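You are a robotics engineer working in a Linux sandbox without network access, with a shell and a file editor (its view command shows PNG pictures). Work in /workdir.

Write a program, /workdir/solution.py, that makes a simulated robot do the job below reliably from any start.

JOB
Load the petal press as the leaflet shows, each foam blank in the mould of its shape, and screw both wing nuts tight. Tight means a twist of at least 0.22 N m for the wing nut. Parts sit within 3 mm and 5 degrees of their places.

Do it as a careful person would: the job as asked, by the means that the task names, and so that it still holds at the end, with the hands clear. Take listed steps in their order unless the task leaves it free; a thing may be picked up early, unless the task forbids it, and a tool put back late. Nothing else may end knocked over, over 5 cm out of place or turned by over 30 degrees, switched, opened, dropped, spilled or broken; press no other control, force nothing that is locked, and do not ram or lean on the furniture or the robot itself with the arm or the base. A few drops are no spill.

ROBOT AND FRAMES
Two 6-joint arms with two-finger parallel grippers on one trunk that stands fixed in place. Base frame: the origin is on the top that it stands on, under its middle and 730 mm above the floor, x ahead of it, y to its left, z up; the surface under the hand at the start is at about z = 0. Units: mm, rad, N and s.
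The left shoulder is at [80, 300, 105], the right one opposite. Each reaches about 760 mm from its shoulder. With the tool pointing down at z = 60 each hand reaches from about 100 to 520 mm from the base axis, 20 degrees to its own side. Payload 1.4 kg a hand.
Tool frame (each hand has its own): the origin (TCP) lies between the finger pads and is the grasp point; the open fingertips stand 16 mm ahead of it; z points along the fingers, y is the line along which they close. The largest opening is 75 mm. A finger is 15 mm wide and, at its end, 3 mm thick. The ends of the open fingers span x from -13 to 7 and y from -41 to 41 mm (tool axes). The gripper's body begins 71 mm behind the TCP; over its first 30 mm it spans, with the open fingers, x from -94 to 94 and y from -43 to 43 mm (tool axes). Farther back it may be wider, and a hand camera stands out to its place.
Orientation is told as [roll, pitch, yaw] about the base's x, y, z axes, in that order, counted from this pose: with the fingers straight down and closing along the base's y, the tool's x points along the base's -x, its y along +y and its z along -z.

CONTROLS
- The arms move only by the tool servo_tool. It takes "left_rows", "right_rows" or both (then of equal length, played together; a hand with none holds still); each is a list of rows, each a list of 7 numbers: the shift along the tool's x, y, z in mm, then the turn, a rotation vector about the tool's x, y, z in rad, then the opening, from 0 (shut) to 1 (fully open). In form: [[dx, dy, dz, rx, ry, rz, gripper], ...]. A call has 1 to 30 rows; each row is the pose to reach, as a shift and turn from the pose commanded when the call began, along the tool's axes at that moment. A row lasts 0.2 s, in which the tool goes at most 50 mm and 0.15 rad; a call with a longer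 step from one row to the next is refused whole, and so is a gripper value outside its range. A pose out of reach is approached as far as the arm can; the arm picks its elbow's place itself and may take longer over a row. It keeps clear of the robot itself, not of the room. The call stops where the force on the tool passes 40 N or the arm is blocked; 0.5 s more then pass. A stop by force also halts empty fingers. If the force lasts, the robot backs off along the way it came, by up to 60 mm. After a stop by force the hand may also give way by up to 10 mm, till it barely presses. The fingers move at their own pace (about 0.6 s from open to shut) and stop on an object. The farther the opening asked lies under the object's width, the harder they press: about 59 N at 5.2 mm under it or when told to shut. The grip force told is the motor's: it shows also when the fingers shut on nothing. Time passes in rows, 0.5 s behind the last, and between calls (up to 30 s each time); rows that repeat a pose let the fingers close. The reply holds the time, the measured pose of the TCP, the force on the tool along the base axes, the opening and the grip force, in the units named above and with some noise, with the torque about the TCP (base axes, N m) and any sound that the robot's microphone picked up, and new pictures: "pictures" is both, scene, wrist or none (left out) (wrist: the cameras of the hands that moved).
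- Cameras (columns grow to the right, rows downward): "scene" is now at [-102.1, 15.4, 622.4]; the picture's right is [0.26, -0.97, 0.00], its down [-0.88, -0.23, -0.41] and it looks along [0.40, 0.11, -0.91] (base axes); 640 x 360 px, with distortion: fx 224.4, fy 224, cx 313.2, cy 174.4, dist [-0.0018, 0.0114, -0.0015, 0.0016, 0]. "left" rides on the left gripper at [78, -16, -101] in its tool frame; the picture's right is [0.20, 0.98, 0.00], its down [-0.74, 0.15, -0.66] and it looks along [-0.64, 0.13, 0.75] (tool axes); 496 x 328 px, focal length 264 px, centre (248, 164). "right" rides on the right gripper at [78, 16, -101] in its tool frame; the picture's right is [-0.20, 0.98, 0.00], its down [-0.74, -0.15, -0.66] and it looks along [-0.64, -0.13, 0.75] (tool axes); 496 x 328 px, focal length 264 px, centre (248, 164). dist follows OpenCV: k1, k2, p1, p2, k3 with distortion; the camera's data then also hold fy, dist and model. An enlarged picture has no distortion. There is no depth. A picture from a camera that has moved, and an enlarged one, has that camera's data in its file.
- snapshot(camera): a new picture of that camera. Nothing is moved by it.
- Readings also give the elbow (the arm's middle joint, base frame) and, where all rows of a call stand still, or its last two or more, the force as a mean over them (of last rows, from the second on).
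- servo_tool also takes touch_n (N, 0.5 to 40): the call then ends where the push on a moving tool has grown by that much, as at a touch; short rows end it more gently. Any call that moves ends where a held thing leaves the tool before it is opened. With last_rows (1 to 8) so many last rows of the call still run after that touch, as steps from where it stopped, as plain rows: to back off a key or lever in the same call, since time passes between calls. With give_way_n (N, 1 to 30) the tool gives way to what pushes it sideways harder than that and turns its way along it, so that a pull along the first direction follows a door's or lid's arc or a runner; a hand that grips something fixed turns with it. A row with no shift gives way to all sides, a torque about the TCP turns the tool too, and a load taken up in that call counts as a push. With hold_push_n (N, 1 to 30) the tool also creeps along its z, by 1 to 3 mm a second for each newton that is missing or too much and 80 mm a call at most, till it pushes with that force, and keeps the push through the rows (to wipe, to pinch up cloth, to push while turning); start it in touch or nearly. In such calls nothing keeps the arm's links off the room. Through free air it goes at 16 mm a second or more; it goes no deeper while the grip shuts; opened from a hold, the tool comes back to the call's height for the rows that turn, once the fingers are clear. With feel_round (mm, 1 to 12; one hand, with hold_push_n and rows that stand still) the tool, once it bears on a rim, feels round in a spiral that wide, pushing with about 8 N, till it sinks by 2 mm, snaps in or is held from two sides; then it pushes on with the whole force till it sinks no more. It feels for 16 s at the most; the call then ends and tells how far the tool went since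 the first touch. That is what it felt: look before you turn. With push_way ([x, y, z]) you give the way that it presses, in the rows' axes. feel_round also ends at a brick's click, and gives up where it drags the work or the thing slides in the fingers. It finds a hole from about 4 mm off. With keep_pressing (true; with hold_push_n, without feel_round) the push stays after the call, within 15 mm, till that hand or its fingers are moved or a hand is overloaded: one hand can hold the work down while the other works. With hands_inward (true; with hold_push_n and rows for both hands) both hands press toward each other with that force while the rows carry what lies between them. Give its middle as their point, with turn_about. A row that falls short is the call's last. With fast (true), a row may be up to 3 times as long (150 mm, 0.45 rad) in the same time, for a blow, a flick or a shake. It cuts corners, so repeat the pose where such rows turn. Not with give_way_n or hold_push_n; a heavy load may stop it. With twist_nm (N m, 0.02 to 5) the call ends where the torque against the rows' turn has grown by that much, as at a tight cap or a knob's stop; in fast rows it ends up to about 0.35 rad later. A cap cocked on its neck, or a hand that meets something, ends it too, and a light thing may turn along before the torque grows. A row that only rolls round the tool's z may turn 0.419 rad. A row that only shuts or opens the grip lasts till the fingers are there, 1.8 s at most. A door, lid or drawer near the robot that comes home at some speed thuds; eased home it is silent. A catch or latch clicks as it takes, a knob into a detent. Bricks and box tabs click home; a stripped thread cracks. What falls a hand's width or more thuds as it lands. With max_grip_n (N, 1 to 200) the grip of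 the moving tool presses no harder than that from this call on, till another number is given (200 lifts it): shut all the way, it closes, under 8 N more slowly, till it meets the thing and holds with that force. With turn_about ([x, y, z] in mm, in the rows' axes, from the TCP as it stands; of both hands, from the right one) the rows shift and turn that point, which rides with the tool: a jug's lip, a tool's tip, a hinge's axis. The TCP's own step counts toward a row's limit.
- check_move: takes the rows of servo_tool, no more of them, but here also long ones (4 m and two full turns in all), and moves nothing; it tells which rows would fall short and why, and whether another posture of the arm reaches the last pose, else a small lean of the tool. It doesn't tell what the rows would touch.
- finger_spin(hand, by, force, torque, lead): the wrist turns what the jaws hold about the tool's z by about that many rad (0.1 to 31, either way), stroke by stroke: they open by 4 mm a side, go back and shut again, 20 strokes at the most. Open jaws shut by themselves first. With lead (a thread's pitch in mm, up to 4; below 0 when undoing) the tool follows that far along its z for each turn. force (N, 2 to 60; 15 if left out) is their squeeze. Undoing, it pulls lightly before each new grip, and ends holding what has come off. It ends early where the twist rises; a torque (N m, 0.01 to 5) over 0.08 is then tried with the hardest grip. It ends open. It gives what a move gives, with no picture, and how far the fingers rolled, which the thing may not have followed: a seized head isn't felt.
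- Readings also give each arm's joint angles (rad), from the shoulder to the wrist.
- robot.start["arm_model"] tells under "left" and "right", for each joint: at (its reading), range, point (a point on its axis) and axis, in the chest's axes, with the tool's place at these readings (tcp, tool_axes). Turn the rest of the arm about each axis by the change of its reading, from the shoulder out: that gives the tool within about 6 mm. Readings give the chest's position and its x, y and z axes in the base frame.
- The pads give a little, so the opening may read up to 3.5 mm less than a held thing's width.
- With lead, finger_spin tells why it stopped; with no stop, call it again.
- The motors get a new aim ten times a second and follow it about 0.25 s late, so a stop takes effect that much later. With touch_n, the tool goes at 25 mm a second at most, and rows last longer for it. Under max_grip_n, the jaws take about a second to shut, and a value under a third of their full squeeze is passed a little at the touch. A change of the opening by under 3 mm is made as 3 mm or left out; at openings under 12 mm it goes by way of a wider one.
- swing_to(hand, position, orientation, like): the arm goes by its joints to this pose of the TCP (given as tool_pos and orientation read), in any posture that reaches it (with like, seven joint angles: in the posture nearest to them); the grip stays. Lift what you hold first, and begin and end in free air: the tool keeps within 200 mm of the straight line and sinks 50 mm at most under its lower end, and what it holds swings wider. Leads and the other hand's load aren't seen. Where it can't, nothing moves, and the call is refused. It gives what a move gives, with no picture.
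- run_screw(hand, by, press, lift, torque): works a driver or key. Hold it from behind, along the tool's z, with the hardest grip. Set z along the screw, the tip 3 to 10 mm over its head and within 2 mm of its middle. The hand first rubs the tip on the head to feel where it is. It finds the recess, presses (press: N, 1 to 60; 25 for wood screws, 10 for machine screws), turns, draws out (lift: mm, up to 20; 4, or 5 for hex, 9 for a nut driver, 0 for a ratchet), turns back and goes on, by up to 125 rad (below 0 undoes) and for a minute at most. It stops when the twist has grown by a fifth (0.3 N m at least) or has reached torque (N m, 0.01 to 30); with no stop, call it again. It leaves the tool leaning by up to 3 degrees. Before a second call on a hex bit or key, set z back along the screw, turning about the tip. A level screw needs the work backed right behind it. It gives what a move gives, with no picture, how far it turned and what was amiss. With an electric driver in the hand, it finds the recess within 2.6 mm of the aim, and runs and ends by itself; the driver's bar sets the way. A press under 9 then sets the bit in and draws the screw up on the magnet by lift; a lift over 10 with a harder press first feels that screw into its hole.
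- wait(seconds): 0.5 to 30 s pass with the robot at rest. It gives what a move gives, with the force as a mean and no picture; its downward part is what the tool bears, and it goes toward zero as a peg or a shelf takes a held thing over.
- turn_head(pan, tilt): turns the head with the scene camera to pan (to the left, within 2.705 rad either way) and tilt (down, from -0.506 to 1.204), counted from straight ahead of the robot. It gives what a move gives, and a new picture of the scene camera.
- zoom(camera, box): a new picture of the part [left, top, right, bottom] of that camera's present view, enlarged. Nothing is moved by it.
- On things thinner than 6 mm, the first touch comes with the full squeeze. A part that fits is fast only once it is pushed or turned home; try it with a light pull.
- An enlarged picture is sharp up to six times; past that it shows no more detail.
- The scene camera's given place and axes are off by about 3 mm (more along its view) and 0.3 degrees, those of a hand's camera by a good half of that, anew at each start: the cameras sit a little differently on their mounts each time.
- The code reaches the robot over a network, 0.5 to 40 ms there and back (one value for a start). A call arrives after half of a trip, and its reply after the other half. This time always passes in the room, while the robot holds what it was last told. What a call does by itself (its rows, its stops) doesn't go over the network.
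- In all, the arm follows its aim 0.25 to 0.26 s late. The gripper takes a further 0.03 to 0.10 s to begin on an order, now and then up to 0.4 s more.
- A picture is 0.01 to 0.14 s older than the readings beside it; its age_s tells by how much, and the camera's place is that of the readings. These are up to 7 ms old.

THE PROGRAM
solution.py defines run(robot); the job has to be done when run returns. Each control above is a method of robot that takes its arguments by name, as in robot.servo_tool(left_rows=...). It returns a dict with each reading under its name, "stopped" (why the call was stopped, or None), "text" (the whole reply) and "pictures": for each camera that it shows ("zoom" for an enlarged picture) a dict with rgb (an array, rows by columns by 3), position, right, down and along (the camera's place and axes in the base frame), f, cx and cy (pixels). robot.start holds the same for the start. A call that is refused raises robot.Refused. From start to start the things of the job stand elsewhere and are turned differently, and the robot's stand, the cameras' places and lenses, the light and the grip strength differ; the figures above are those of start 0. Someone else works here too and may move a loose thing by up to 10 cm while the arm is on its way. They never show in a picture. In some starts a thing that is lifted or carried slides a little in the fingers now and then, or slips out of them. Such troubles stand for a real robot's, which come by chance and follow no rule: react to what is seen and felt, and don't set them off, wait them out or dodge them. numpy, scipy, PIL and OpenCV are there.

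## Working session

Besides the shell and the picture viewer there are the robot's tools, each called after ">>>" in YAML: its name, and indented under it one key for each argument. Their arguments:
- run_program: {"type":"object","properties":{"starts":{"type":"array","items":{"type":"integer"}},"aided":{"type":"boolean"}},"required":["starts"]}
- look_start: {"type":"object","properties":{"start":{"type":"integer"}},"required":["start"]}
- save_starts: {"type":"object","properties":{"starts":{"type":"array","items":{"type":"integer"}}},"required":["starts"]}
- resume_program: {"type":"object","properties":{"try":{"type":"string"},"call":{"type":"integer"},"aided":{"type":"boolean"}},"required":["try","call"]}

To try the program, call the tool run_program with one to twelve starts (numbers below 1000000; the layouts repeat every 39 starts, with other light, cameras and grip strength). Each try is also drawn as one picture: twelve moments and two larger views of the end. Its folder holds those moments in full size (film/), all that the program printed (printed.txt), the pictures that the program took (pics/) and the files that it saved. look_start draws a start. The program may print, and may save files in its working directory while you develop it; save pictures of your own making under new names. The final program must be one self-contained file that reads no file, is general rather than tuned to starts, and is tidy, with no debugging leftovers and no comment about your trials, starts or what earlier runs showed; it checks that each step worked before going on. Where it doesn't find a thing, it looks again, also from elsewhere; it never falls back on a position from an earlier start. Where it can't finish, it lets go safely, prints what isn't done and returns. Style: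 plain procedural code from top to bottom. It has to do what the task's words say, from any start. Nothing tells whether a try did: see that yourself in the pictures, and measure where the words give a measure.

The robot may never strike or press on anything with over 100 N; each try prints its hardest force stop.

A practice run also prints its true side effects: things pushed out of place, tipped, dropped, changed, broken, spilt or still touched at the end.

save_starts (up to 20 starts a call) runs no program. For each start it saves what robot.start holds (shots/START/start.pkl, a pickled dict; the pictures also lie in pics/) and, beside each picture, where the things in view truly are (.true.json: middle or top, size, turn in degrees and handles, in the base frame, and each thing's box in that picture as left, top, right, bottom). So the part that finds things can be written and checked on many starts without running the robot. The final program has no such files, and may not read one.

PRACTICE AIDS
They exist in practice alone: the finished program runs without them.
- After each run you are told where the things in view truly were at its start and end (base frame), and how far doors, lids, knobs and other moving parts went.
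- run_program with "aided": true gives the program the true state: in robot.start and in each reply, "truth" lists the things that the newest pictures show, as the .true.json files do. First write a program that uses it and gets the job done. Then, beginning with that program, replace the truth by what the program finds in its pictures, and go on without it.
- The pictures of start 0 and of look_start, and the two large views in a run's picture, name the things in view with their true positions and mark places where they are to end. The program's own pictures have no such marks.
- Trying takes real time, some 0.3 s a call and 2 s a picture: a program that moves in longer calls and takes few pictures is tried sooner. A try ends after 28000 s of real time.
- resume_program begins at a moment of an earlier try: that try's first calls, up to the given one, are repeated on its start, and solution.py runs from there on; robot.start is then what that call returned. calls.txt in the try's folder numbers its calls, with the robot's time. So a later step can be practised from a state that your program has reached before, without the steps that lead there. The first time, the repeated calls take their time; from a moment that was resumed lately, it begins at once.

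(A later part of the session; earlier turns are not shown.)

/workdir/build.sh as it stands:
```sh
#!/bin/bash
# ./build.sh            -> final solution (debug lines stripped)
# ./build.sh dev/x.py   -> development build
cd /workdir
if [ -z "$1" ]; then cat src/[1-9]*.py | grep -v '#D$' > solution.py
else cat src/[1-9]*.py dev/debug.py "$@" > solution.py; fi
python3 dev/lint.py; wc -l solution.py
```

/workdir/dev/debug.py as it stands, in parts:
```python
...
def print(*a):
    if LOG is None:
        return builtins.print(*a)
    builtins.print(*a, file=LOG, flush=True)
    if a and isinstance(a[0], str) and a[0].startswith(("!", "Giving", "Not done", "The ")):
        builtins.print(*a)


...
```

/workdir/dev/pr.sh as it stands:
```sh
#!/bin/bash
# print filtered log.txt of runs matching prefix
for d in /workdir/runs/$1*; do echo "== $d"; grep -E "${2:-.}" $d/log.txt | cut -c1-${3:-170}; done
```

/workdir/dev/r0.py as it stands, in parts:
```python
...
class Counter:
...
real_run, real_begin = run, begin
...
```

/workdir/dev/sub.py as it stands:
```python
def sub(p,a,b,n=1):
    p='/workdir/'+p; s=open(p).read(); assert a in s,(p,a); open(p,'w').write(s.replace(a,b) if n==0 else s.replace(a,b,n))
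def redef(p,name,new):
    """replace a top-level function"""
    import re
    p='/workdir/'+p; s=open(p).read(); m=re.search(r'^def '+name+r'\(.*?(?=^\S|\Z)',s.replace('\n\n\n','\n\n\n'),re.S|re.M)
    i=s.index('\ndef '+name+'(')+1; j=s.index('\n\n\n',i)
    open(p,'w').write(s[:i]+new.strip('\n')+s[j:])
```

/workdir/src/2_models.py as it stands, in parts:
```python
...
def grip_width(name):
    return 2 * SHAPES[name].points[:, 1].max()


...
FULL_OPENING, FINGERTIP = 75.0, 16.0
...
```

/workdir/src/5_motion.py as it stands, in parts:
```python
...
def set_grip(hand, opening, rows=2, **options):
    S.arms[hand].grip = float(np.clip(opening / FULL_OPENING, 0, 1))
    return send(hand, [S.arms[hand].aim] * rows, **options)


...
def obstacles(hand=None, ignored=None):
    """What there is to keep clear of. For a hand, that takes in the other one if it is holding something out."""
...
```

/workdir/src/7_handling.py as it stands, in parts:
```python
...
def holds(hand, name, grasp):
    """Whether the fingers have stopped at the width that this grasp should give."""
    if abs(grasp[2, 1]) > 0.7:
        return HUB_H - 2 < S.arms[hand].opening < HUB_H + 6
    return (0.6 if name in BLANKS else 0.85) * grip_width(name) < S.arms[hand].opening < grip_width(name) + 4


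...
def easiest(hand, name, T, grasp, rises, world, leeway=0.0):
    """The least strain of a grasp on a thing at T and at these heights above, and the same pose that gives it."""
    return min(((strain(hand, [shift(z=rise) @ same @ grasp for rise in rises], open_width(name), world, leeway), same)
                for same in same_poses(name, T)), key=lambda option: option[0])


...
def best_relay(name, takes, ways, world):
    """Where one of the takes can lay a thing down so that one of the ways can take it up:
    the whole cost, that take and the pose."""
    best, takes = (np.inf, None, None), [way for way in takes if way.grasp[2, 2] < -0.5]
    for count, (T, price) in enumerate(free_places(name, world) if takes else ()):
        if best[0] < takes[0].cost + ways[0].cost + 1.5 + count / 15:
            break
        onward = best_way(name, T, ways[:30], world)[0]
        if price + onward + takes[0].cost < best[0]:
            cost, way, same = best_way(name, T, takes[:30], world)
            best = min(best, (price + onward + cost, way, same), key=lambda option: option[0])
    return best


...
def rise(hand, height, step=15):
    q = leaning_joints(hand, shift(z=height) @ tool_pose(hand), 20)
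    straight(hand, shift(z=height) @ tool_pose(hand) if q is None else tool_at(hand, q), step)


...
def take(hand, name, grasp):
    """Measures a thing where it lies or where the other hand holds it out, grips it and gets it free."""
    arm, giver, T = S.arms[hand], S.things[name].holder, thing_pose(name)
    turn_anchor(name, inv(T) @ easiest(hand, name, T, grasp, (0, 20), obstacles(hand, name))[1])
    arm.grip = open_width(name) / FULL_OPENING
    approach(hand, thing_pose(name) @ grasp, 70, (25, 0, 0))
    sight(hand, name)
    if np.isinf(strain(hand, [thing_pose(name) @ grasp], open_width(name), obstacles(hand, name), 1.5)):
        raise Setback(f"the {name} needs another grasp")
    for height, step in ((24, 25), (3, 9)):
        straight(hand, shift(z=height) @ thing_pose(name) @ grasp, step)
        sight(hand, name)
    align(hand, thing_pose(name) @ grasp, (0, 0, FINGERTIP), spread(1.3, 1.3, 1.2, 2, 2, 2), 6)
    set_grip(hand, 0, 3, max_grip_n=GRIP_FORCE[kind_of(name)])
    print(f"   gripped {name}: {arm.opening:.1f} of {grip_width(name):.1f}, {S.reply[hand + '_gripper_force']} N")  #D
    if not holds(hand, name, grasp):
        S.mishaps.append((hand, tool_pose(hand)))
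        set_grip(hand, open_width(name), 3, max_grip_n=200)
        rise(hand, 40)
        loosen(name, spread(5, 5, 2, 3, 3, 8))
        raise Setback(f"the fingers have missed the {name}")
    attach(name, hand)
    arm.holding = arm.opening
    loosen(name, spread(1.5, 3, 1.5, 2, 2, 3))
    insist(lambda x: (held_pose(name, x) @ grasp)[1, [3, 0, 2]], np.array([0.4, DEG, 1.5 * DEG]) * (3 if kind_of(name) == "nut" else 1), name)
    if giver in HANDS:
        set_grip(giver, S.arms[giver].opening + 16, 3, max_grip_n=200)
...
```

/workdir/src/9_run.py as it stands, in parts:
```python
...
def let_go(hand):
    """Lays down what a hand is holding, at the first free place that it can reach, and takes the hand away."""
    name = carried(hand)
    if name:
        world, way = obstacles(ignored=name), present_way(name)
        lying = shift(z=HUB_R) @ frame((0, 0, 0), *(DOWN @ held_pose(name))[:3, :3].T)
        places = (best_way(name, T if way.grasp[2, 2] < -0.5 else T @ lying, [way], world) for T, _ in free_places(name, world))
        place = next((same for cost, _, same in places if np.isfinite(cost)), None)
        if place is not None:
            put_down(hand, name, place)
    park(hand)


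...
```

>>> run_program:
  starts: [4,7,6]
  aided: true

```text
start 4: the program ran to its end; ended at 245 s after 142 calls; force stops 0; side effects: none; picture: runs/040_start4/film.png
truly, at the start (base frame, mm): press base middle [274.0, 211.0, 59.0], turned 147.0 degrees; petal mould middle [356.0, 566.0, 12.0], turned -92.0 degrees; leaf blank middle [351.0, 404.0, 16.0], turned -92.0 degrees; mould cover middle [535.0, -169.0, 12.0], turned -133.0 degrees; petal mould middle [492.0, 570.0, 12.0], turned 36.0 degrees; lily blank middle [456.0, 401.0, 16.0], turned -92.0 degrees; mould cover middle [368.0, -144.0, 12.0], turned -88.0 degrees; petal mould middle [164.0, 605.0, 10.0], turned -155.0 degrees; mould cover middle [208.0, -162.0, 12.0], turned 161.0 degrees; clamp bar middle [471.0, 80.0, 13.0], turned 77.0 degrees; washer middle [302.0, 47.0, 15.0], turned 92.0 degrees; washer middle [304.0, -15.0, 15.0], turned 92.0 degrees; wing nut middle [211.0, 17.0, 14.0], turned 87.0 degrees; wing nut middle [264.0, -53.0, 14.0], turned 121.0 degrees; parts board middle [354.0, 504.0, 7.0], turned -92.0 degrees; parts board middle [366.0, -82.0, 7.0], turned -88.0 degrees
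truly, at the end (base frame, mm): press base middle [274.0, 211.0, 59.0], turned 147.0 degrees; petal mould middle [356.0, 566.0, 12.0], turned -92.0 degrees; leaf blank middle [351.0, 404.0, 16.0], turned -92.0 degrees; mould cover middle [535.0, -169.0, 12.0], turned -133.0 degrees; petal mould middle [492.0, 570.0, 12.0], turned 36.0 degrees; lily blank middle [456.0, 401.0, 16.0], turned -92.0 degrees; mould cover middle [368.0, -144.0, 12.0], turned -88.0 degrees; petal mould middle [164.0, 605.0, 10.0], turned -155.0 degrees; tulip blank middle [246.0, 408.0, 16.0], turned -92.0 degrees; mould cover middle [208.0, -162.0, 12.0], turned 161.0 degrees; clamp bar middle [471.0, 80.0, 13.0], turned 77.0 degrees; washer middle [302.0, 47.0, 15.0], turned 92.0 degrees; washer middle [304.0, -15.0, 15.0], turned 92.0 degrees; wing nut middle [332.0, 173.0, 120.0], turned -109.0 degrees; wing nut middle [215.0, 250.0, 120.0], turned -62.0 degrees
Not done: the bar in the press, the blue mould in the press, the blue cover in the press, the leaf in the press, the orange mould in the press, the orange cover in the press, the lily in the press, the teal mould in the press, the teal cover in the press, the tulip in the press, the washer 1 in the press, the washer 2 in the press

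start 7: the program ran to its end; ended at 250 s after 156 calls; force stops 0; side effects: none; picture: runs/040_start7/film.png
truly, at the start (base frame, mm): press base middle [400.0, 187.0, 59.0], turned 106.0 degrees; petal mould middle [362.0, 647.0, 12.0], turned -120.0 degrees; leaf blank middle [375.0, 385.0, 16.0], turned -90.0 degrees; mould cover middle [491.0, -184.0, 12.0], turned -79.0 degrees; petal mould middle [539.0, 504.0, 12.0], turned -178.0 degrees; lily blank middle [480.0, 385.0, 16.0], turned -90.0 degrees; mould cover middle [370.0, -142.0, 12.0], turned 83.0 degrees; petal mould middle [208.0, 518.0, 12.0], turned 59.0 degrees; tulip blank middle [270.0, 385.0, 16.0], turned -90.0 degrees; mould cover middle [232.0, -146.0, 12.0], turned 33.0 degrees; clamp bar middle [440.0, 5.0, 13.0], turned 0.0 degrees; washer middle [315.0, 35.0, 15.0], turned 90.0 degrees; washer middle [315.0, -27.0, 15.0], turned 90.0 degrees; wing nut middle [160.0, 34.0, 9.0], turned -135.0 degrees; wing nut middle [232.0, -44.0, 15.0], turned -36.0 degrees; parts board middle [375.0, 485.0, 7.0], turned -90.0 degrees
truly, at the end (base frame, mm): press base middle [400.0, 187.0, 59.0], turned 106.0 degrees; petal mould middle [362.0, 647.0, 12.0], turned -120.0 degrees; leaf blank middle [375.0, 385.0, 16.0], turned -90.0 degrees; mould cover middle [491.0, -184.0, 12.0], turned -79.0 degrees; petal mould middle [539.0, 504.0, 12.0], turned -178.0 degrees; lily blank middle [480.0, 385.0, 16.0], turned -90.0 degrees; mould cover middle [370.0, -142.0, 12.0], turned 83.0 degrees; petal mould middle [208.0, 518.0, 12.0], turned 59.0 degrees; tulip blank middle [270.0, 385.0, 16.0], turned -90.0 degrees; mould cover middle [232.0, -146.0, 12.0], turned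 33.0 degrees; clamp bar middle [440.0, 5.0, 13.0], turned 0.0 degrees; washer middle [315.0, 35.0, 15.0], turned 90.0 degrees; washer middle [315.0, -27.0, 15.0], turned 90.0 degrees; wing nut middle [381.0, 254.0, 120.0], turned -101.0 degrees; wing nut middle [419.0, 120.0, 120.0], turned -129.0 degrees
Not done: the bar in the press, the blue mould in the press, the blue cover in the press, the leaf in the press, the orange mould in the press, the orange cover in the press, the lily in the press, the teal mould in the press, the teal cover in the press, the tulip in the press, the washer 1 in the press, the washer 2 in the press

start 6: the program ran to its end; ended at 241 s after 144 calls; force stops 0; side effects: none; picture: runs/040_start6/film.png
truly, at the start (base frame, mm): press base middle [317.0, 214.0, 59.0], turned 173.0 degrees; petal mould middle [359.0, 550.0, 12.0], turned -99.0 degrees; leaf blank middle [375.0, 385.0, 16.0], turned -90.0 degrees; mould cover middle [506.0, -212.0, 12.0], turned -96.0 degrees; petal mould middle [544.0, 520.0, 11.0], turned -3.0 degrees; lily blank middle [480.0, 385.0, 16.0], turned -90.0 degrees; mould cover middle [364.0, -141.0, 12.0], turned 105.0 degrees; petal mould middle [205.0, 590.0, 11.0], turned -146.0 degrees; tulip blank middle [270.0, 385.0, 16.0], turned -90.0 degrees; mould cover middle [198.0, -51.0, 11.0], turned -159.0 degrees; clamp bar middle [437.0, 99.0, 7.0], turned -1.0 degrees; washer middle [315.0, 35.0, 15.0], turned 90.0 degrees; washer middle [315.0, -27.0, 15.0], turned 90.0 degrees; wing nut middle [59.0, -96.0, 9.0], turned -56.0 degrees; wing nut middle [240.0, 72.0, 8.0], turned 111.0 degrees; parts board middle [375.0, 485.0, 7.0], turned -90.0 degrees
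truly, at the end (base frame, mm): press base middle [317.0, 214.0, 59.0], turned 173.0 degrees; petal mould middle [359.0, 550.0, 12.0], turned -99.0 degrees; leaf blank middle [375.0, 385.0, 16.0], turned -90.0 degrees; mould cover middle [510.0, -216.0, 12.0], turned -97.0 degrees; petal mould middle [544.0, 520.0, 11.0], turned -3.0 degrees; lily blank middle [480.0, 385.0, 16.0], turned -90.0 degrees; mould cover middle [370.0, -142.0, 12.0], turned 103.0 degrees; petal mould middle [205.0, 590.0, 11.0], turned -146.0 degrees; tulip blank middle [270.0, 385.0, 16.0], turned -90.0 degrees; mould cover middle [201.0, -48.0, 11.0], turned -158.0 degrees; clamp bar middle [437.0, 99.0, 7.0], turned -1.0 degrees; washer middle [325.0, 36.0, 15.0], turned 88.0 degrees; washer middle [324.0, -26.0, 15.0], turned 88.0 degrees; wing nut middle [248.0, 223.0, 120.0], turned -113.0 degrees; wing nut middle [387.0, 206.0, 120.0], turned -128.0 degrees
Not done: the bar in the press, the blue mould in the press, the blue cover in the press, the leaf in the press, the orange mould in the press, the orange cover in the press, the lily in the press, the teal mould in the press, the teal cover in the press, the tulip in the press, the washer 1 in the press, the washer 2 in the press
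```

```bash
cd /workdir && for s in 6; do sed -n '/^STEP nut 1/,$p' runs/040_start$s/log.txt | grep -v -E "^     try|doubt" | cut -c1-170 | head -90; done; dev/pr.sh 040 "gripped|held|setback|slip|STOP|SHORT|SOUND|meeting"
```

```text
STEP nut 1
   plan nut 1: 7 ways from 0.6, direct inf, relay inf
   way right [ 11.25  -2.39  -6.5   63.18 -78.03 -78.03]
   travel right legs=1 checks=1 margin=-1 least 24 ends 30 30
   fit#28 right nut 1: q=0.84 n=137 chi=2.1 d=[ 2.67 -0.78  0.84 -0.27 -0.16 -0.47]
   fit#29 right nut 1: q=0.81 n=137 chi=2.7 d=[ 0.98 -0.71  1.08 -0.02  0.14 -0.02]
   fit#30 right nut 1: q=0.67 n=135 chi=2.2 d=[ 0.85 -0.58  0.21  0.01  0.06 -0.2 ]
   align 2 [-0.06  0.26  0.78  0.6   0.01  0.18]
   gripped nut 1: 13.5 of 39.2, 27.4 N
   TRUTH mould cover (510.0, -216.0, 12.0) -97.0 0
   TRUTH mould cover (370.0, -142.0, 12.0) 103.0 0
   TRUTH mould cover (201.0, -48.0, 11.0) -158.0 3
   TRUTH washer (325.0, 36.0, 15.0) 88.0 0
   TRUTH washer (324.0, -26.0, 15.0) 88.0 0
   TRUTH wing nut (238.0, 76.0, 33.0) 97.0 88
   TRUTH parts board (384.0, -96.0, 7.0) -92.0 0
   fit#31 right nut 1: q=0.71 n=76 chi=10.8 d=[ 0.47 -5.39 -1.2  -5.42 -5.11 -1.68]
   held [-0.71 -3.97 -0.47 -3.77 -2.58 -2.12]
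   plan nut 1: 7 ways from 0.6, direct inf, relay inf
   meeting 4.131917153105734 (array([240.75,  58.16, 150.58]), array([0.08, 0.29, 0.95]), array([  1.77,   0.  , -23.81,  -0.  , -12.  ,  -0.  ]))
   travel right legs=1 checks=1 margin=-0 least 19 ends 20 30
   TRUTH wing nut (237.0, 56.0, 165.0) 163.0 22
   fit#32 right nut 1: q=0.61 n=76 chi=0.1 d=[ 0.06  0.18 -0.06 -0.19 -0.25 -0.26]
   travel left legs=1 checks=1 margin=-0 least 30 ends 30 30
   TRUTH wing nut (237.0, 56.0, 165.0) 163.0 21
   fit#33 left nut 1: q=0.69 n=120 chi=11.4 d=[-3.44 -3.26  0.18  3.69 -0.93  3.74]
   TRUTH wing nut (237.0, 55.0, 165.0) 163.0 21
   fit#34 left nut 1: q=0.75 n=115 chi=5.3 d=[-1.62  0.87 -0.75  1.6   0.99  2.51]
   TRUTH wing nut (237.0, 55.0, 164.0) 163.0 21
   fit#35 left nut 1: q=0.67 n=119 chi=0.4 d=[-0.28 -0.25  0.23  0.2   0.22  0.02]
   align 2 [-0.47 -0.4   0.15  0.77 -0.16 -0.41]
   gripped nut 1: 38.4 of 39.2, 27.1 N
   travel right legs=2 checks=19 margin=-3 least 13 ends 16 30
   fit#36 left nut 1: q=0.91 n=123 chi=2.0 d=[-0.75  0.51 -0.26  2.29  1.29  0.38]
   held [-0.56  0.43 -0.45  2.16  2.16  0.51]
   plan nut 1: 7 ways from 0.6, direct 0.6, relay inf
   travel left legs=2 checks=3 margin=-0 least 22 ends 30 22
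   TRUTH wing nut (388.0, 204.0, 150.0) -129.0 3
   TRUTH leaflet (646.0, 162.0, 133.0) -90.0 0
   fit#37 left nut 1: q=0.84 n=123 chi=0.2 d=[-0.2   0.1  -0.08  0.28  0.34 -0.35]
   fit#38 left base: q=0.74 n=151 chi=0.3 d=[-0.52 -0.03 -0.1   0.07  0.08  0.04]
   REL nut 1 on base [-71.87   1.64 139.72   0.29   0.69 -30.69]
   align 3 [ 0.19 -0.04  0.59 -0.15 -0.46 -2.2 ]
   TRUTH wing nut (386.0, 206.0, 134.0) -131.0 3
   fit#39 left nut 1: q=0.84 n=123 chi=0.1 d=[-0.08  0.05 -0.04  0.28  0.2  -0.29]
   fit#40 left base: q=0.77 n=141 chi=0.1 d=[-0.27 -0.08 -0.05  0.03  0.01  0.01]
   REL nut 1 on base [-69.79   0.12 123.57   0.29   0.58 -32.49]
   off [-0.23  0.1   5.57  0.12  0.63 -2.49]
   TRUTH wing nut (387.0, 206.0, 122.0) -131.0 2
   fit#41 left nut 1: q=0.85 n=122 chi=0.2 d=[-0.21  0.04 -0.12  0.25  0.83 -0.23]
   fit#42 left base: q=0.78 n=136 chi=0.1 d=[-0.09  0.12 -0.01  0.02 -0.   -0.01]
   REL nut 1 on base [-70.39   0.41 111.08   0.92  -0.86 -32.67]
   REL nut 1 on base [-70.39   0.41 111.08   0.92  -0.86 -32.67]
   REL nut 1 on base [-70.7    0.9  110.03   0.47   0.5  -30.25]
   TRUTH wing nut (387.0, 206.0, 120.0) -128.0 0
   fit#43 left base: q=0.78 n=124 chi=0.3 d=[-0.01  1.01 -0.14  0.02 -0.03 -0.11]
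   fit#44 left nut 1: q=0.87 n=138 chi=0.2 d=[-0.3  -0.18  0.64  0.14 -0.11 -1.23]
   REL nut 1 on base [-70.18  -0.02 110.     0.11  -0.11 -31.24]
CHECKPOINT nut_2 time 157.9 call 98
STEP nut 2
   plan nut 2: 8 ways from 0.5, direct inf, relay inf
   way right [ 10.51   4.68  -6.5  -56.21 -86.56  86.56]
   travel left legs=1 checks=1 margin=-0 least 20 ends 19 30
   travel right legs=2 checks=19 margin=-0 least 20 ends 30 18
   fit#45 right nut 2: q=0.87 n=132 chi=4.4 d=[10.45  1.7  -0.54  0.22 -0.05 -4.25]
   fit#46 right nut 2: q=0.81 n=130 chi=0.5 d=[ 0.58  0.45 -0.39  0.01 -0.05 -0.1 ]
   fit#47 right nut 2: q=0.77 n=128 chi=0.4 d=[-0.46  0.28 -0.31 -0.01  0.18 -0.09]
   align 1 [-0.1   0.25  0.85 -0.78  0.69  0.35]
   gripped nut 2: 10.8 of 39.2, 26.0 N
   TRUTH wing nut (59.0, -96.0, 34.0) -57.0 92
   fit#48 right nut 2: q=0.65 n=91 chi=3.8 d=[-0.51 -1.92  1.03 -0.32 -0.06 -4.65]
   held [-1.27 -2.24  0.91 -0.53 -0.82 -4.9 ]
   plan nut 2: 8 ways from 0.5, direct inf, relay inf
   meeting 3.8738530225838033 (array([363.13,  19.02, 160.52]), array([0.  , 0.59, 0.81]), array([  1.77,   0.  , -23.81,  -0.  , -12.  ,  -0.  ]))
   travel right legs=2 checks=72 margin=-0 least 13 ends 9 30
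   TRUTH wing nut (363.0, 23.0, 174.0) 171.0 36
   fit#49 right nut 2: q=0.73 n=89 chi=0.2 d=[-0.2   0.18 -0.06 -0.13 -0.06 -0.64]
   travel left legs=1 checks=1 margin=-0 least 27 ends 30 25
   TRUTH wing nut (364.0, 24.0, 175.0) 171.0 36
   fit#50 left nut 2: q=0.77 n=119 chi=29.2 d=[-2.11 -3.53  1.45 -1.1  -0.69 -8.1 ]
   TRUTH wing nut (364.0, 24.0, 176.0) 171.0 36
   fit#51 left nut 2: q=0.71 n=124 chi=7.4 d=[-2.07 -0.37  1.17  0.08 -0.11 -3.02]
   fit#52 left nut 2: q=0.72 n=127 chi=2.1 d=[-0.77 -0.68  1.05 -0.15  0.05 -0.22]
   align 3 [ 0.11  0.73  0.77  0.31 -0.3  -0.12]
   gripped nut 2: 38.6 of 39.2, 27.7 N
   travel right legs=1 checks=1 margin=-0 least 23 ends 23 30
   TRUTH wing nut (365.0, 24.0, 177.0) 171.0 36
   fit#53 left nut 2: q=0.76 n=129 chi=0.7 d=[-0.08  0.14 -0.3   0.99  0.73 -1.16]
   held [-0.4   0.26 -0.77  1.18  1.01 -1.03]
   plan nut 2: 8 ways from 0.5, direct 0.6, relay inf
== /workdir/runs/040_start4
   gripped nut 1: 12.1 of 39.2, 26.4 N
   held [ 1.07  0.73  0.31  1.27  0.3  -0.67]
   meeting 6.039612602621346 (array([218.99, -80.98, 163.22]), array([0.41, 0.56, 0.72]), array([  1.77,   0.  , -23.81,  -0.  , -12.  ,  -0.  ]))
   gripped nut 1: 38.4 of 39.2, 27.4 N
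   held [-0.12 -0.3   0.1  -0.82  2.01 -0.03]
   gripped nut 2: 12.1 of 39.2, 27.5 N
   held [-0.92  0.79  0.46  0.1   0.47 -0.39]
   meeting 6.203660453995832 (array([256.94, -38.67, 169.78]), array([-0.05,  0.26,  0.96]), array([  4.88,   0.  , -22.46,  -0.  , -35.  ,  -0.  ]))
   gripped nut 2: 38.6 of 39.2, 26.1 N
   held [0.38 0.14 1.61 0.78 0.78 0.55]
== /workdir/runs/040_start6
   gripped nut 1: 13.5 of 39.2, 27.4 N
   held [-0.71 -3.97 -0.47 -3.77 -2.58 -2.12]
   meeting 4.131917153105734 (array([240.75,  58.16, 150.58]), array([0.08, 0.29, 0.95]), array([  1.77,   0.  , -23.81,  -0.  , -12.  ,  -0.  ]))
   gripped nut 1: 38.4 of 39.2, 27.1 N
   held [-0.56  0.43 -0.45  2.16  2.16  0.51]
   gripped nut 2: 10.8 of 39.2, 26.0 N
   held [-1.27 -2.24  0.91 -0.53 -0.82 -4.9 ]
   meeting 3.8738530225838033 (array([363.13,  19.02, 160.52]), array([0.  , 0.59, 0.81]), array([  1.77,   0.  , -23.81,  -0.  , -12.  ,  -0.  ]))
   gripped nut 2: 38.6 of 39.2, 27.7 N
   held [-0.4   0.26 -0.77  1.18  1.01 -1.03]
== /workdir/runs/040_start7
   gripped nut 1: 12.8 of 39.2, 30.8 N
   held [-1.17  4.67 -1.51  1.44 -7.15  6.73]
   meeting 4.2244110185665535 (array([ 358.49, -100.26,  160.54]), array([0.04, 0.48, 0.88]), array([  3.46,   0.  , -23.27,  -0.  , -24.  ,  -0.  ]))
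   gripped nut 1: 37.9 of 39.2, 26.9 N
   held [-0.01 -1.77  0.35 -5.06 -3.56 -0.64]
   gripped nut 2: 12.0 of 39.2, 28.5 N
   held [-0.18  2.97 -0.44 -0.29  0.15  1.83]
   meeting 4.760005110730612 (array([363.14,  21.83, 158.9 ]), array([0.  , 0.41, 0.91]), array([  3.46,   0.  , -23.27,  -0.  , -24.  ,  -0.  ]))
   gripped nut 2: 38.5 of 39.2, 26.8 N
   held [-0.39 -0.51 -1.97 -0.76 -0.42  0.86]
```

View /workdir/runs/040_start6/film.png

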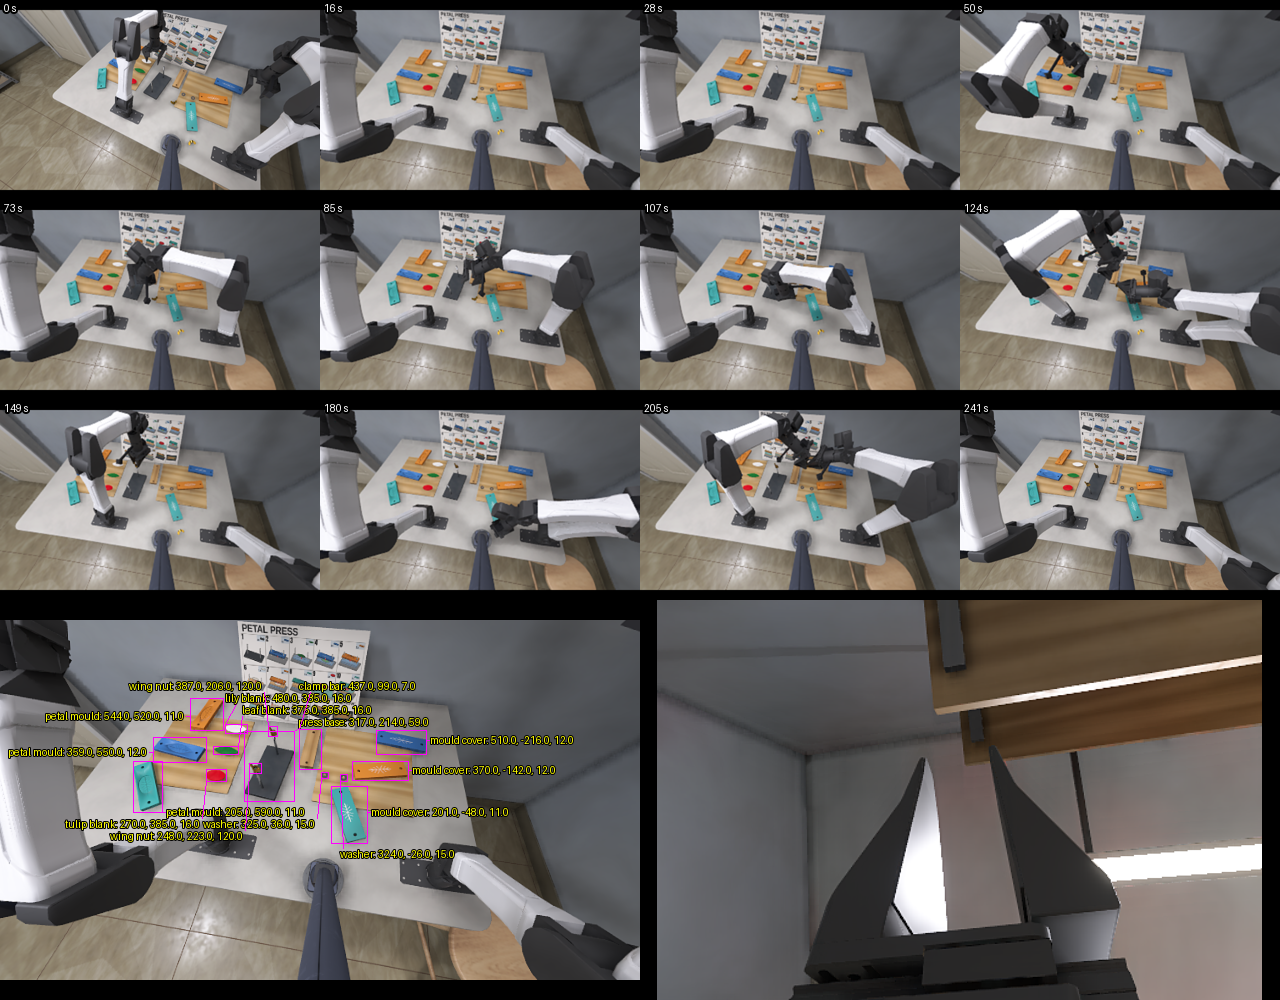

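```bash
cd /workdir && python3 - <<'E'
import sys; sys.path.insert(0,'dev')
from sub import *
redef('src/2_models.py','open_width','''
def on_ends(grasp):
    """Whether a tool pose in a thing's frame closes along its z, as on the hub of a nut that lies on its side."""
    return abs(grasp[2, 1]) > 0.7


def open_width(name, grasp=np.eye(4)):
    return 36 if on_ends(grasp) else round(min(grip_width(name) + 14, FULL_OPENING))
''')
sub('src/7_handling.py','    if abs(grasp[2, 1]) > 0.7:\n','    if on_ends(grasp):\n')
sub('src/7_handling.py','for rise in rises], open_width(name), world, leeway)','for rise in rises], open_width(name, grasp), world, leeway)')
sub('src/7_handling.py','arm.grip = open_width(name) / FULL_OPENING','arm.grip = open_width(name, grasp) / FULL_OPENING')
sub('src/7_handling.py','@ grasp], open_width(name), obstacles(hand, name), 1.5)','@ grasp], open_width(name, grasp), obstacles(hand, name), 1.5)')
sub('src/7_handling.py','''        set_grip(hand, open_width(name), 3, max_grip_n=200)
        rise(hand, 40)''','''        set_grip(hand, open_width(name, grasp), 3, max_grip_n=200)
        rise(hand, 40)''')
sub('src/7_handling.py','[way for way in takes if way.grasp[2, 2] < -0.5]','[way for way in takes if not on_ends(way.grasp)]')
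sub('src/9_run.py','T if way.grasp[2, 2] < -0.5 else T @ lying','T @ lying if on_ends(way.grasp) else T')
E
./build.sh dev/r0.py
```

```text
2058 solution.py
```

>>> run_program:
  starts: [39,41,42,43]
  aided: true

```text
start 39: the program crashed; ended at 174 s after 110 calls; force stops 0; side effects: none; picture: runs/041_start39/film.png
truly, at the start (base frame, mm): press base middle [314.0, 95.0, 59.0], turned 49.0 degrees; petal mould middle [346.0, 477.0, 12.0], turned 58.0 degrees; leaf blank middle [360.0, 294.0, 16.0], turned -92.0 degrees; mould cover middle [495.0, -353.0, 12.0], turned -76.0 degrees; petal mould middle [510.0, 461.0, 12.0], turned -139.0 degrees; lily blank middle [465.0, 290.0, 16.0], turned -92.0 degrees; mould cover middle [392.0, -235.0, 12.0], turned 88.0 degrees; petal mould middle [211.0, 538.0, 12.0], turned 86.0 degrees; tulip blank middle [255.0, 298.0, 16.0], turned -92.0 degrees; mould cover middle [212.0, -353.0, 11.0], turned 104.0 degrees; clamp bar middle [484.0, -31.0, 12.0], turned -79.0 degrees; washer middle [315.0, -65.0, 15.0], turned 90.0 degrees; washer middle [315.0, -127.0, 15.0], turned 90.0 degrees; wing nut middle [102.0, -32.0, 9.0], turned -149.0 degrees; wing nut middle [325.0, -206.0, 15.0], turned -149.0 degrees; parts board middle [364.0, 394.0, 7.0], turned -92.0 degrees
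truly, at the end (base frame, mm): press base middle [314.0, 95.0, 59.0], turned 49.0 degrees; petal mould middle [313.0, 95.0, 20.0], turned 49.0 degrees; leaf blank middle [314.0, 96.0, 24.0], turned 48.0 degrees; mould cover middle [495.0, -353.0, 12.0], turned -76.0 degrees; petal mould middle [510.0, 461.0, 12.0], turned -139.0 degrees; lily blank middle [465.0, 290.0, 16.0], turned -92.0 degrees; mould cover middle [392.0, -235.0, 12.0], turned 88.0 degrees; petal mould middle [211.0, 538.0, 12.0], turned 86.0 degrees; tulip blank middle [255.0, 298.0, 16.0], turned -92.0 degrees; mould cover middle [212.0, -353.0, 11.0], turned 104.0 degrees; clamp bar middle [484.0, -31.0, 12.0], turned -79.0 degrees; washer middle [315.0, -65.0, 15.0], turned 90.0 degrees; washer middle [315.0, -127.0, 15.0], turned 90.0 degrees; wing nut middle [102.0, -32.0, 9.0], turned -149.0 degrees; wing nut middle [325.0, -206.0, 15.0], turned -149.0 degrees; parts board middle [375.0, -195.0, 7.0], turned -90.0 degrees
Traceback (most recent call last):
  File "solution.py", line 2058, in run
    real_run(Counter(robot))
    ~~~~~~~~^^^^^^^^^^^^^^^^
  File "solution.py", line 1874, in run
    persist(load, name, seat, mould)
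    ~~~~~~~^^^^^^^^^^^^^^^^^^^^^^^^^
  File "solution.py", line 1846, in persist
    return step(name, *details)
  File "solution.py", line 1712, in load
    if not (is_laid_in(hand, name, mould) if mould else is_seated(hand, name, seat)):
            ~~~~~~~~~~^^^^^^^^^^^^^^^^^^^
  File "solution.py", line 1693, in is_laid_in
    points = overhang(hand, name, mould)
  File "solution.py", line 1681, in overhang
    (_, inner), (ring, rim_colours), (_, outer) = (blank_shows(view, name, mould, margin) for margin in (-9, 2.5, 7))
    ^^^^^^^^^^^^^^^^^^^^^^^^^^^^^^^^^^^^^^^^^^^
  File "solution.py", line 1681, in <genexpr>
    (_, inner), (ring, rim_colours), (_, outer) = (blank_shows(view, name, mould, margin) for margin in (-9, 2.5, 7))
                                                   ~~~~~~~~~~~^^^^^^^^^^^^^^^^^^^^^^^^^^^
  File "solution.py", line 1671, in blank_shows
    return ring[shown], tones(sample(blurred(view, 0.5), project(view, points)))[shown, 0, :2]
                        ~~~~~~~~~~~~~~~~~~~~~~~~~~~~~~~~~~~~~~~~~~~~~~~~~~~~~~~~^^^^^^^^^^^^^^
IndexError: too many indices for array: array is 2-dimensional, but 3 were indexed

start 41: the program crashed; ended at 182 s after 125 calls; force stops 0; side effects: none; picture: runs/041_start41/film.png
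truly, at the start (base frame, mm): press base middle [385.0, 252.0, 59.0], turned -48.0 degrees; petal mould middle [354.0, 649.0, 12.0], turned -55.0 degrees; leaf blank middle [351.0, 458.0, 16.0], turned -89.0 degrees; mould cover middle [506.0, -91.0, 12.0], turned 158.0 degrees; petal mould middle [502.0, 634.0, 12.0], turned -60.0 degrees; lily blank middle [456.0, 460.0, 16.0], turned -89.0 degrees; mould cover middle [375.0, -107.0, 12.0], turned -90.0 degrees; petal mould middle [149.0, 598.0, 10.0], turned 67.0 degrees; mould cover middle [270.0, -107.0, 12.0], turned -90.0 degrees; clamp bar middle [440.0, 67.0, 13.0], turned 16.0 degrees; washer middle [315.0, 85.0, 15.0], turned 90.0 degrees; washer middle [315.0, 23.0, 15.0], turned 90.0 degrees; wing nut middle [118.0, 12.0, 9.0], turned 3.0 degrees; wing nut middle [242.0, 94.0, 15.0], turned -13.0 degrees; leaflet middle [643.0, 245.0, 133.0], turned -90.0 degrees; parts board middle [375.0, -45.0, 7.0], turned -90.0 degrees
truly, at the end (base frame, mm): press base middle [385.0, 252.0, 59.0], turned -48.0 degrees; petal mould middle [384.0, 252.0, 20.0], turned -48.0 degrees; leaf blank middle [385.0, 252.0, 24.0], turned 133.0 degrees; mould cover middle [506.0, -91.0, 12.0], turned 158.0 degrees; petal mould middle [502.0, 634.0, 12.0], turned -60.0 degrees; lily blank middle [456.0, 460.0, 16.0], turned -89.0 degrees; mould cover middle [375.0, -107.0, 12.0], turned -90.0 degrees; petal mould middle [149.0, 598.0, 10.0], turned 67.0 degrees; mould cover middle [270.0, -107.0, 12.0], turned -90.0 degrees; clamp bar middle [440.0, 67.0, 13.0], turned 16.0 degrees; washer middle [315.0, 85.0, 15.0], turned 90.0 degrees; washer middle [315.0, 23.0, 15.0], turned 90.0 degrees; wing nut middle [118.0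, 12.0, 9.0], turned 3.0 degrees; wing nut middle [242.0, 94.0, 15.0], turned -13.0 degrees; leaflet middle [643.0, 245.0, 133.0], turned -90.0 degrees; parts board middle [375.0, -45.0, 7.0], turned -90.0 degrees
Traceback (most recent call last):
  File "solution.py", line 2058, in run
    real_run(Counter(robot))
    ~~~~~~~~^^^^^^^^^^^^^^^^
  File "solution.py", line 1874, in run
    persist(load, name, seat, mould)
    ~~~~~~~^^^^^^^^^^^^^^^^^^^^^^^^^
  File "solution.py", line 1846, in persist
    return step(name, *details)
  File "solution.py", line 1712, in load
    if not (is_laid_in(hand, name, mould) if mould else is_seated(hand, name, seat)):
            ~~~~~~~~~~^^^^^^^^^^^^^^^^^^^
  File "solution.py", line 1693, in is_laid_in
    points = overhang(hand, name, mould)
  File "solution.py", line 1681, in overhang
    (_, inner), (ring, rim_colours), (_, outer) = (blank_shows(view, name, mould, margin) for margin in (-9, 2.5, 7))
    ^^^^^^^^^^^^^^^^^^^^^^^^^^^^^^^^^^^^^^^^^^^
  File "solution.py", line 1681, in <genexpr>
    (_, inner), (ring, rim_colours), (_, outer) = (blank_shows(view, name, mould, margin) for margin in (-9, 2.5, 7))
                                                   ~~~~~~~~~~~^^^^^^^^^^^^^^^^^^^^^^^^^^^
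  File "solution.py", line 1671, in blank_shows
    return ring[shown], tones(sample(blurred(view, 0.5), project(view, points)))[shown, 0, :2]
                        ~~~~~~~~~~~~~~~~~~~~~~~~~~~~~~~~~~~~~~~~~~~~~~~~~~~~~~~~^^^^^^^^^^^^^^
IndexError: too many indices for array: array is 2-dimensional, but 3 were indexed

start 42: the program crashed; ended at 180 s after 118 calls; force stops 0; side effects: none; picture: runs/041_start42/film.png
truly, at the start (base frame, mm): press base middle [299.0, 285.0, 59.0], turned 10.0 degrees; petal mould middle [359.0, 590.0, 12.0], turned -91.0 degrees; leaf blank middle [356.0, 428.0, 16.0], turned -91.0 degrees; mould cover middle [541.0, -157.0, 11.0], turned 107.0 degrees; petal mould middle [484.0, 668.0, 12.0], turned 137.0 degrees; lily blank middle [461.0, 426.0, 16.0], turned -91.0 degrees; mould cover middle [362.0, -141.0, 12.0], turned -105.0 degrees; petal mould middle [221.0, 621.0, 12.0], turned 122.0 degrees; mould cover middle [270.0, -107.0, 12.0], turned -90.0 degrees; clamp bar middle [408.0, 73.0, 13.0], turned 58.0 degrees; washer middle [315.0, 85.0, 15.0], turned 90.0 degrees; washer middle [315.0, 23.0, 15.0], turned 90.0 degrees; wing nut middle [117.0, 52.0, 9.0], turned 34.0 degrees; wing nut middle [251.0, 63.0, 15.0], turned -6.0 degrees; leaflet middle [644.0, 266.0, 133.0], turned -90.0 degrees; parts board middle [358.0, 528.0, 7.0], turned -91.0 degrees
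truly, at the end (base frame, mm): press base middle [299.0, 285.0, 59.0], turned 10.0 degrees; petal mould middle [300.0, 285.0, 20.0], turned -170.0 degrees; leaf blank middle [299.0, 285.0, 24.0], turned 10.0 degrees; mould cover middle [541.0, -157.0, 11.0], turned 107.0 degrees; petal mould middle [484.0, 668.0, 12.0], turned 137.0 degrees; lily blank middle [461.0, 426.0, 16.0], turned -91.0 degrees; mould cover middle [362.0, -141.0, 12.0], turned -105.0 degrees; petal mould middle [221.0, 621.0, 12.0], turned 122.0 degrees; tulip blank middle [251.0, 430.0, 16.0], turned -91.0 degrees; mould cover middle [270.0, -107.0, 12.0], turned -90.0 degrees; clamp bar middle [408.0, 73.0, 13.0], turned 58.0 degrees; washer middle [315.0, 85.0, 15.0], turned 90.0 degrees; washer middle [315.0, 23.0, 15.0], turned 90.0 degrees; wing nut middle [117.0, 52.0, 9.0], turned 34.0 degrees; wing nut middle [251.0, 63.0, 15.0], turned -6.0 degrees; parts board middle [358.0, 528.0, 7.0], turned -91.0 degrees
Traceback (most recent call last):
  File "solution.py", line 2058, in run
    real_run(Counter(robot))
    ~~~~~~~~^^^^^^^^^^^^^^^^
  File "solution.py", line 1874, in run
    persist(load, name, seat, mould)
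    ~~~~~~~^^^^^^^^^^^^^^^^^^^^^^^^^
  File "solution.py", line 1846, in persist
    return step(name, *details)
  File "solution.py", line 1712, in load
    if not (is_laid_in(hand, name, mould) if mould else is_seated(hand, name, seat)):
            ~~~~~~~~~~^^^^^^^^^^^^^^^^^^^
  File "solution.py", line 1693, in is_laid_in
    points = overhang(hand, name, mould)
  File "solution.py", line 1681, in overhang
    (_, inner), (ring, rim_colours), (_, outer) = (blank_shows(view, name, mould, margin) for margin in (-9, 2.5, 7))
    ^^^^^^^^^^^^^^^^^^^^^^^^^^^^^^^^^^^^^^^^^^^
  File "solution.py", line 1681, in <genexpr>
    (_, inner), (ring, rim_colours), (_, outer) = (blank_shows(view, name, mould, margin) for margin in (-9, 2.5, 7))
                                                   ~~~~~~~~~~~^^^^^^^^^^^^^^^^^^^^^^^^^^^
  File "solution.py", line 1671, in blank_shows
    return ring[shown], tones(sample(blurred(view, 0.5), project(view, points)))[shown, 0, :2]
                        ~~~~~~~~~~~~~~~~~~~~~~~~~~~~~~~~~~~~~~~~~~~~~~~~~~~~~~~~^^^^^^^^^^^^^^
IndexError: too many indices for array: array is 2-dimensional, but 3 were indexed

start 43: the program crashed; ended at 164 s after 100 calls; force stops 0; side effects: none; picture: runs/041_start43/film.png
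truly, at the start (base frame, mm): press base middle [274.0, 211.0, 59.0], turned 147.0 degrees; petal mould middle [356.0, 566.0, 12.0], turned -92.0 degrees; leaf blank middle [351.0, 404.0, 16.0], turned -92.0 degrees; mould cover middle [535.0, -169.0, 12.0], turned -133.0 degrees; petal mould middle [492.0, 570.0, 12.0], turned 36.0 degrees; lily blank middle [456.0, 401.0, 16.0], turned -92.0 degrees; mould cover middle [368.0, -144.0, 12.0], turned -88.0 degrees; petal mould middle [164.0, 605.0, 10.0], turned -155.0 degrees; mould cover middle [208.0, -162.0, 12.0], turned 161.0 degrees; clamp bar middle [471.0, 80.0, 13.0], turned 77.0 degrees; washer middle [302.0, 47.0, 15.0], turned 92.0 degrees; washer middle [304.0, -15.0, 15.0], turned 92.0 degrees; wing nut middle [211.0, 17.0, 14.0], turned 87.0 degrees; wing nut middle [264.0, -53.0, 14.0], turned 121.0 degrees; parts board middle [366.0, -82.0, 7.0], turned -88.0 degrees; parts board middle [354.0, 504.0, 7.0], turned -92.0 degrees
truly, at the end (base frame, mm): press base middle [274.0, 211.0, 59.0], turned 147.0 degrees; petal mould middle [273.0, 211.0, 20.0], turned 147.0 degrees; leaf blank middle [283.0, 226.0, 28.0], turned 134.0 degrees; mould cover middle [535.0, -169.0, 12.0], turned -133.0 degrees; petal mould middle [492.0, 570.0, 12.0], turned 36.0 degrees; lily blank middle [456.0, 401.0, 16.0], turned -92.0 degrees; mould cover middle [368.0, -144.0, 12.0], turned -88.0 degrees; petal mould middle [164.0, 605.0, 10.0], turned -155.0 degrees; tulip blank middle [246.0, 408.0, 16.0], turned -92.0 degrees; mould cover middle [208.0, -162.0, 12.0], turned 161.0 degrees; clamp bar middle [471.0, 80.0, 13.0], turned 77.0 degrees; washer middle [302.0, 47.0, 15.0], turned 92.0 degrees;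 washer middle [304.0, -15.0, 15.0], turned 92.0 degrees; wing nut middle [211.0, 17.0, 14.0], turned 87.0 degrees; wing nut middle [264.0, -53.0, 14.0], turned 121.0 degrees; parts board middle [354.0, 504.0, 7.0], turned -92.0 degrees
! slip the leaf has slipped out of the fingers
Traceback (most recent call last):
  File "solution.py", line 2058, in run
    real_run(Counter(robot))
    ~~~~~~~~^^^^^^^^^^^^^^^^
  File "solution.py", line 1874, in run
    persist(load, name, seat, mould)
    ~~~~~~~^^^^^^^^^^^^^^^^^^^^^^^^^
  File "solution.py", line 1846, in persist
    return step(name, *details)
  File "solution.py", line 1712, in load
    if not (is_laid_in(hand, name, mould) if mould else is_seated(hand, name, seat)):
            ~~~~~~~~~~^^^^^^^^^^^^^^^^^^^
  File "solution.py", line 1693, in is_laid_in
    points = overhang(hand, name, mould)
  File "solution.py", line 1681, in overhang
    (_, inner), (ring, rim_colours), (_, outer) = (blank_shows(view, name, mould, margin) for margin in (-9, 2.5, 7))
    ^^^^^^^^^^^^^^^^^^^^^^^^^^^^^^^^^^^^^^^^^^^
  File "solution.py", line 1681, in <genexpr>
    (_, inner), (ring, rim_colours), (_, outer) = (blank_shows(view, name, mould, margin) for margin in (-9, 2.5, 7))
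                                                   ~~~~~~~~~~~^^^^^^^^^^^^^^^^^^^^^^^^^^^
  File "solution.py", line 1671, in blank_shows
    return ring[shown], tones(sample(blurred(view, 0.5), project(view, points)))[shown, 0, :2]
                        ~~~~~~~~~~~~~~~~~~~~~~~~~~~~~~~~~~~~~~~~~~~~~~~~~~~~~~~~^^^^^^^^^^^^^^
IndexError: too many indices for array: array is 2-dimensional, but 3 were indexed
```

```bash
cd /workdir && python3 - <<'E'
import sys; sys.path.insert(0,'dev')
from sub import *
sub('src/8_job.py','[shown, 0, :2]','[shown, :2]')
sub('dev/r0.py','''    real_run(Counter(robot))
''','''    try:
        real_run(Counter(robot))
    except Exception as e:
        import traceback
        print(traceback.format_exc())
        print("! CRASH", traceback.extract_tb(e.__traceback__)[-1][1:3], repr(e)[:150])
''')
E
sed -n '/^STEP leaf/,$p' runs/041_start43/log.txt | cut -c1-190; tail -12 runs/041_start43/calls.txt | cut -c1-250; dev/pr.sh 041 "gripped leaf|REL leaf|off "
```

```text
STEP leaf
   plan leaf: 4 ways from 5.9, direct 5.9, relay inf
   way left [  4.41  -0.   -14.03  -0.   -16.    -0.  ]
   travel left legs=1 checks=1 margin=-0 least 26 ends 27 30
   fit#46 left leaf: q=0.86 n=100 chi=1.6 d=[-0.17  0.83  0.09  0.12 -0.47 -0.59]
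   fit#47 left leaf: q=0.83 n=96 chi=0.7 d=[ 0.03  0.52  0.27  0.12 -0.04 -0.23]
   fit#48 left leaf: q=0.84 n=96 chi=0.7 d=[ 0.15  0.35  0.1   0.1   0.05 -0.17]
     try [ 0.27  0.97  3.27  0.02 -0.18  0.16] [-0.    0.63 -0.   -0.   -0.23 -0.26] [ 0.02  0.42  0.09 -0.17 -0.49  0.03] [0.25 0.37 0.25 0.41 0.07 0.47]
   align 1 [ 0.35 -0.57  0.72 -0.54 -0.01  0.1 ]
   gripped leaf: 27.0 of 34.0, 4.6 N
   TRUTH leaf blank (350.0, 404.0, 38.0) -92.0 0
   fit#49 left leaf: q=0.90 n=75 chi=0.3 d=[ 0.06  0.19  0.6   0.19  0.47 -0.32]
   held [-0.27  0.14 -0.23  0.19  0.98 -0.33]
   plan leaf: 4 ways from 5.9, direct 3.7, relay inf
   travel left legs=2 checks=7 margin=-0 least 20 ends 20 22
   TRUTH leaf blank (273.0, 211.0, 141.0) 146.0 0
   fit#50 left leaf: q=0.88 n=75 chi=0.1 d=[ 0.22  0.07  0.14  0.01 -0.09  0.03]
   fit#51 left base: q=0.98 n=92 chi=0.1 d=[-0.06 -0.11 -0.09  0.   -0.    0.04]
   doubt 1.2171510872743334
   REL leaf on base [  1.96   0.57 141.03  -0.05   0.16  -0.08]
   travel left legs=2 checks=34 margin=-1 least 13 ends 23 13
   STOPPED stopped in row 14 (left hand): the held thing left the tool; the commanded pose is now the measured one
! slip the leaf has slipped out of the fingers
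   TRUTH leaf blank (283.0, 226.0, 28.0) 134.0 0
   fit#52 left base: q=0.90 n=206 chi=0.5 d=[-0.44  0.01  0.06  0.09  0.04 -0.05]
   fit#53 left blue mould: q=0.79 n=106 chi=0.7 d=[-0.13  0.52  0.15 -0.    0.01  0.02]
89 145.4 s servo_tool
90 147.8 s servo_tool
91 149.5 s servo_tool
92 149.6 s snapshot
93 154.7 s servo_tool
94 156.2 s servo_tool
95 156.3 s snapshot
96 160.3 s servo_tool
97 161.0 s swing_to
98 162.4 s servo_tool
99 163.7 s servo_tool
100 163.8 s snapshot
== /workdir/runs/041_start39
   off [ 0.2  -0.13  5.78 -0.42 -0.18  0.03]
   gripped leaf: 26.4 of 34.0, 6.6 N
   REL leaf on base [ -1.77  -0.15 141.23  -0.23   0.5   -0.44]
   REL leaf on base [-1.73  1.   56.89  0.2   0.27 -0.74]
   REL leaf on base [-0.33  0.23 31.33  0.6  -0.08 -0.67]
   off [ 0.17  0.15 -0.23 -0.6   0.1  -0.59]
   REL leaf on blue mould [ 0.17  0.15 16.94 -0.6   0.1  -0.59]
== /workdir/runs/041_start41
   off [ 0.23 -0.82  4.87  0.01  0.13  0.04]
   off [-0.04 -0.17  4.59  0.22  0.2   0.04]
   gripped leaf: 26.9 of 34.0, 5.7 N
   REL leaf on base [  1.39  -0.93 139.86   0.09  -0.35   0.29]
   REL leaf on base [ 1.31  0.07 55.66  0.01 -0.3   0.22]
   REL leaf on base [ 0.04 -0.37 31.27  0.33 -0.44  0.67]
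   off [-0.06 -0.75  0.2   0.34 -0.42  0.62]
   REL leaf on base [-0.05  0.33 31.17  0.52 -0.39  0.66]
   off [-0.15 -0.1  -0.04  0.52 -0.37  0.63]
   REL leaf on blue mould [-0.15 -0.1  16.62  0.52 -0.37  0.63]
== /workdir/runs/041_start42
   off [-0.17  0.47  5.32 -0.19 -0.05 -0.01]
   gripped leaf: 29.8 of 34.0, 2.3 N
   REL leaf on base [  2.38  -1.67 139.52   0.2    0.23  -0.53]
   REL leaf on base [-2.26 -1.12 56.07  0.43  0.38 -0.58]
   REL leaf on base [-0.47  0.95 31.83  0.31  0.38  0.13]
   off [ 0.86 -0.98  0.3  -0.31 -0.41  0.18]
   REL leaf on base [ 0.49 -0.11 32.17 -0.02  0.25  0.08]
   off [-0.01  0.    0.52  0.02 -0.3   0.14]
   REL leaf on blue mould [-0.01  0.   17.58  0.02 -0.3   0.14]
== /workdir/runs/041_start43
   off [-0.23  0.19  4.42 -0.08 -0.09  0.05]
   gripped leaf: 27.0 of 34.0, 4.6 N
   REL leaf on base [  1.96   0.57 141.03  -0.05   0.16  -0.08]
```

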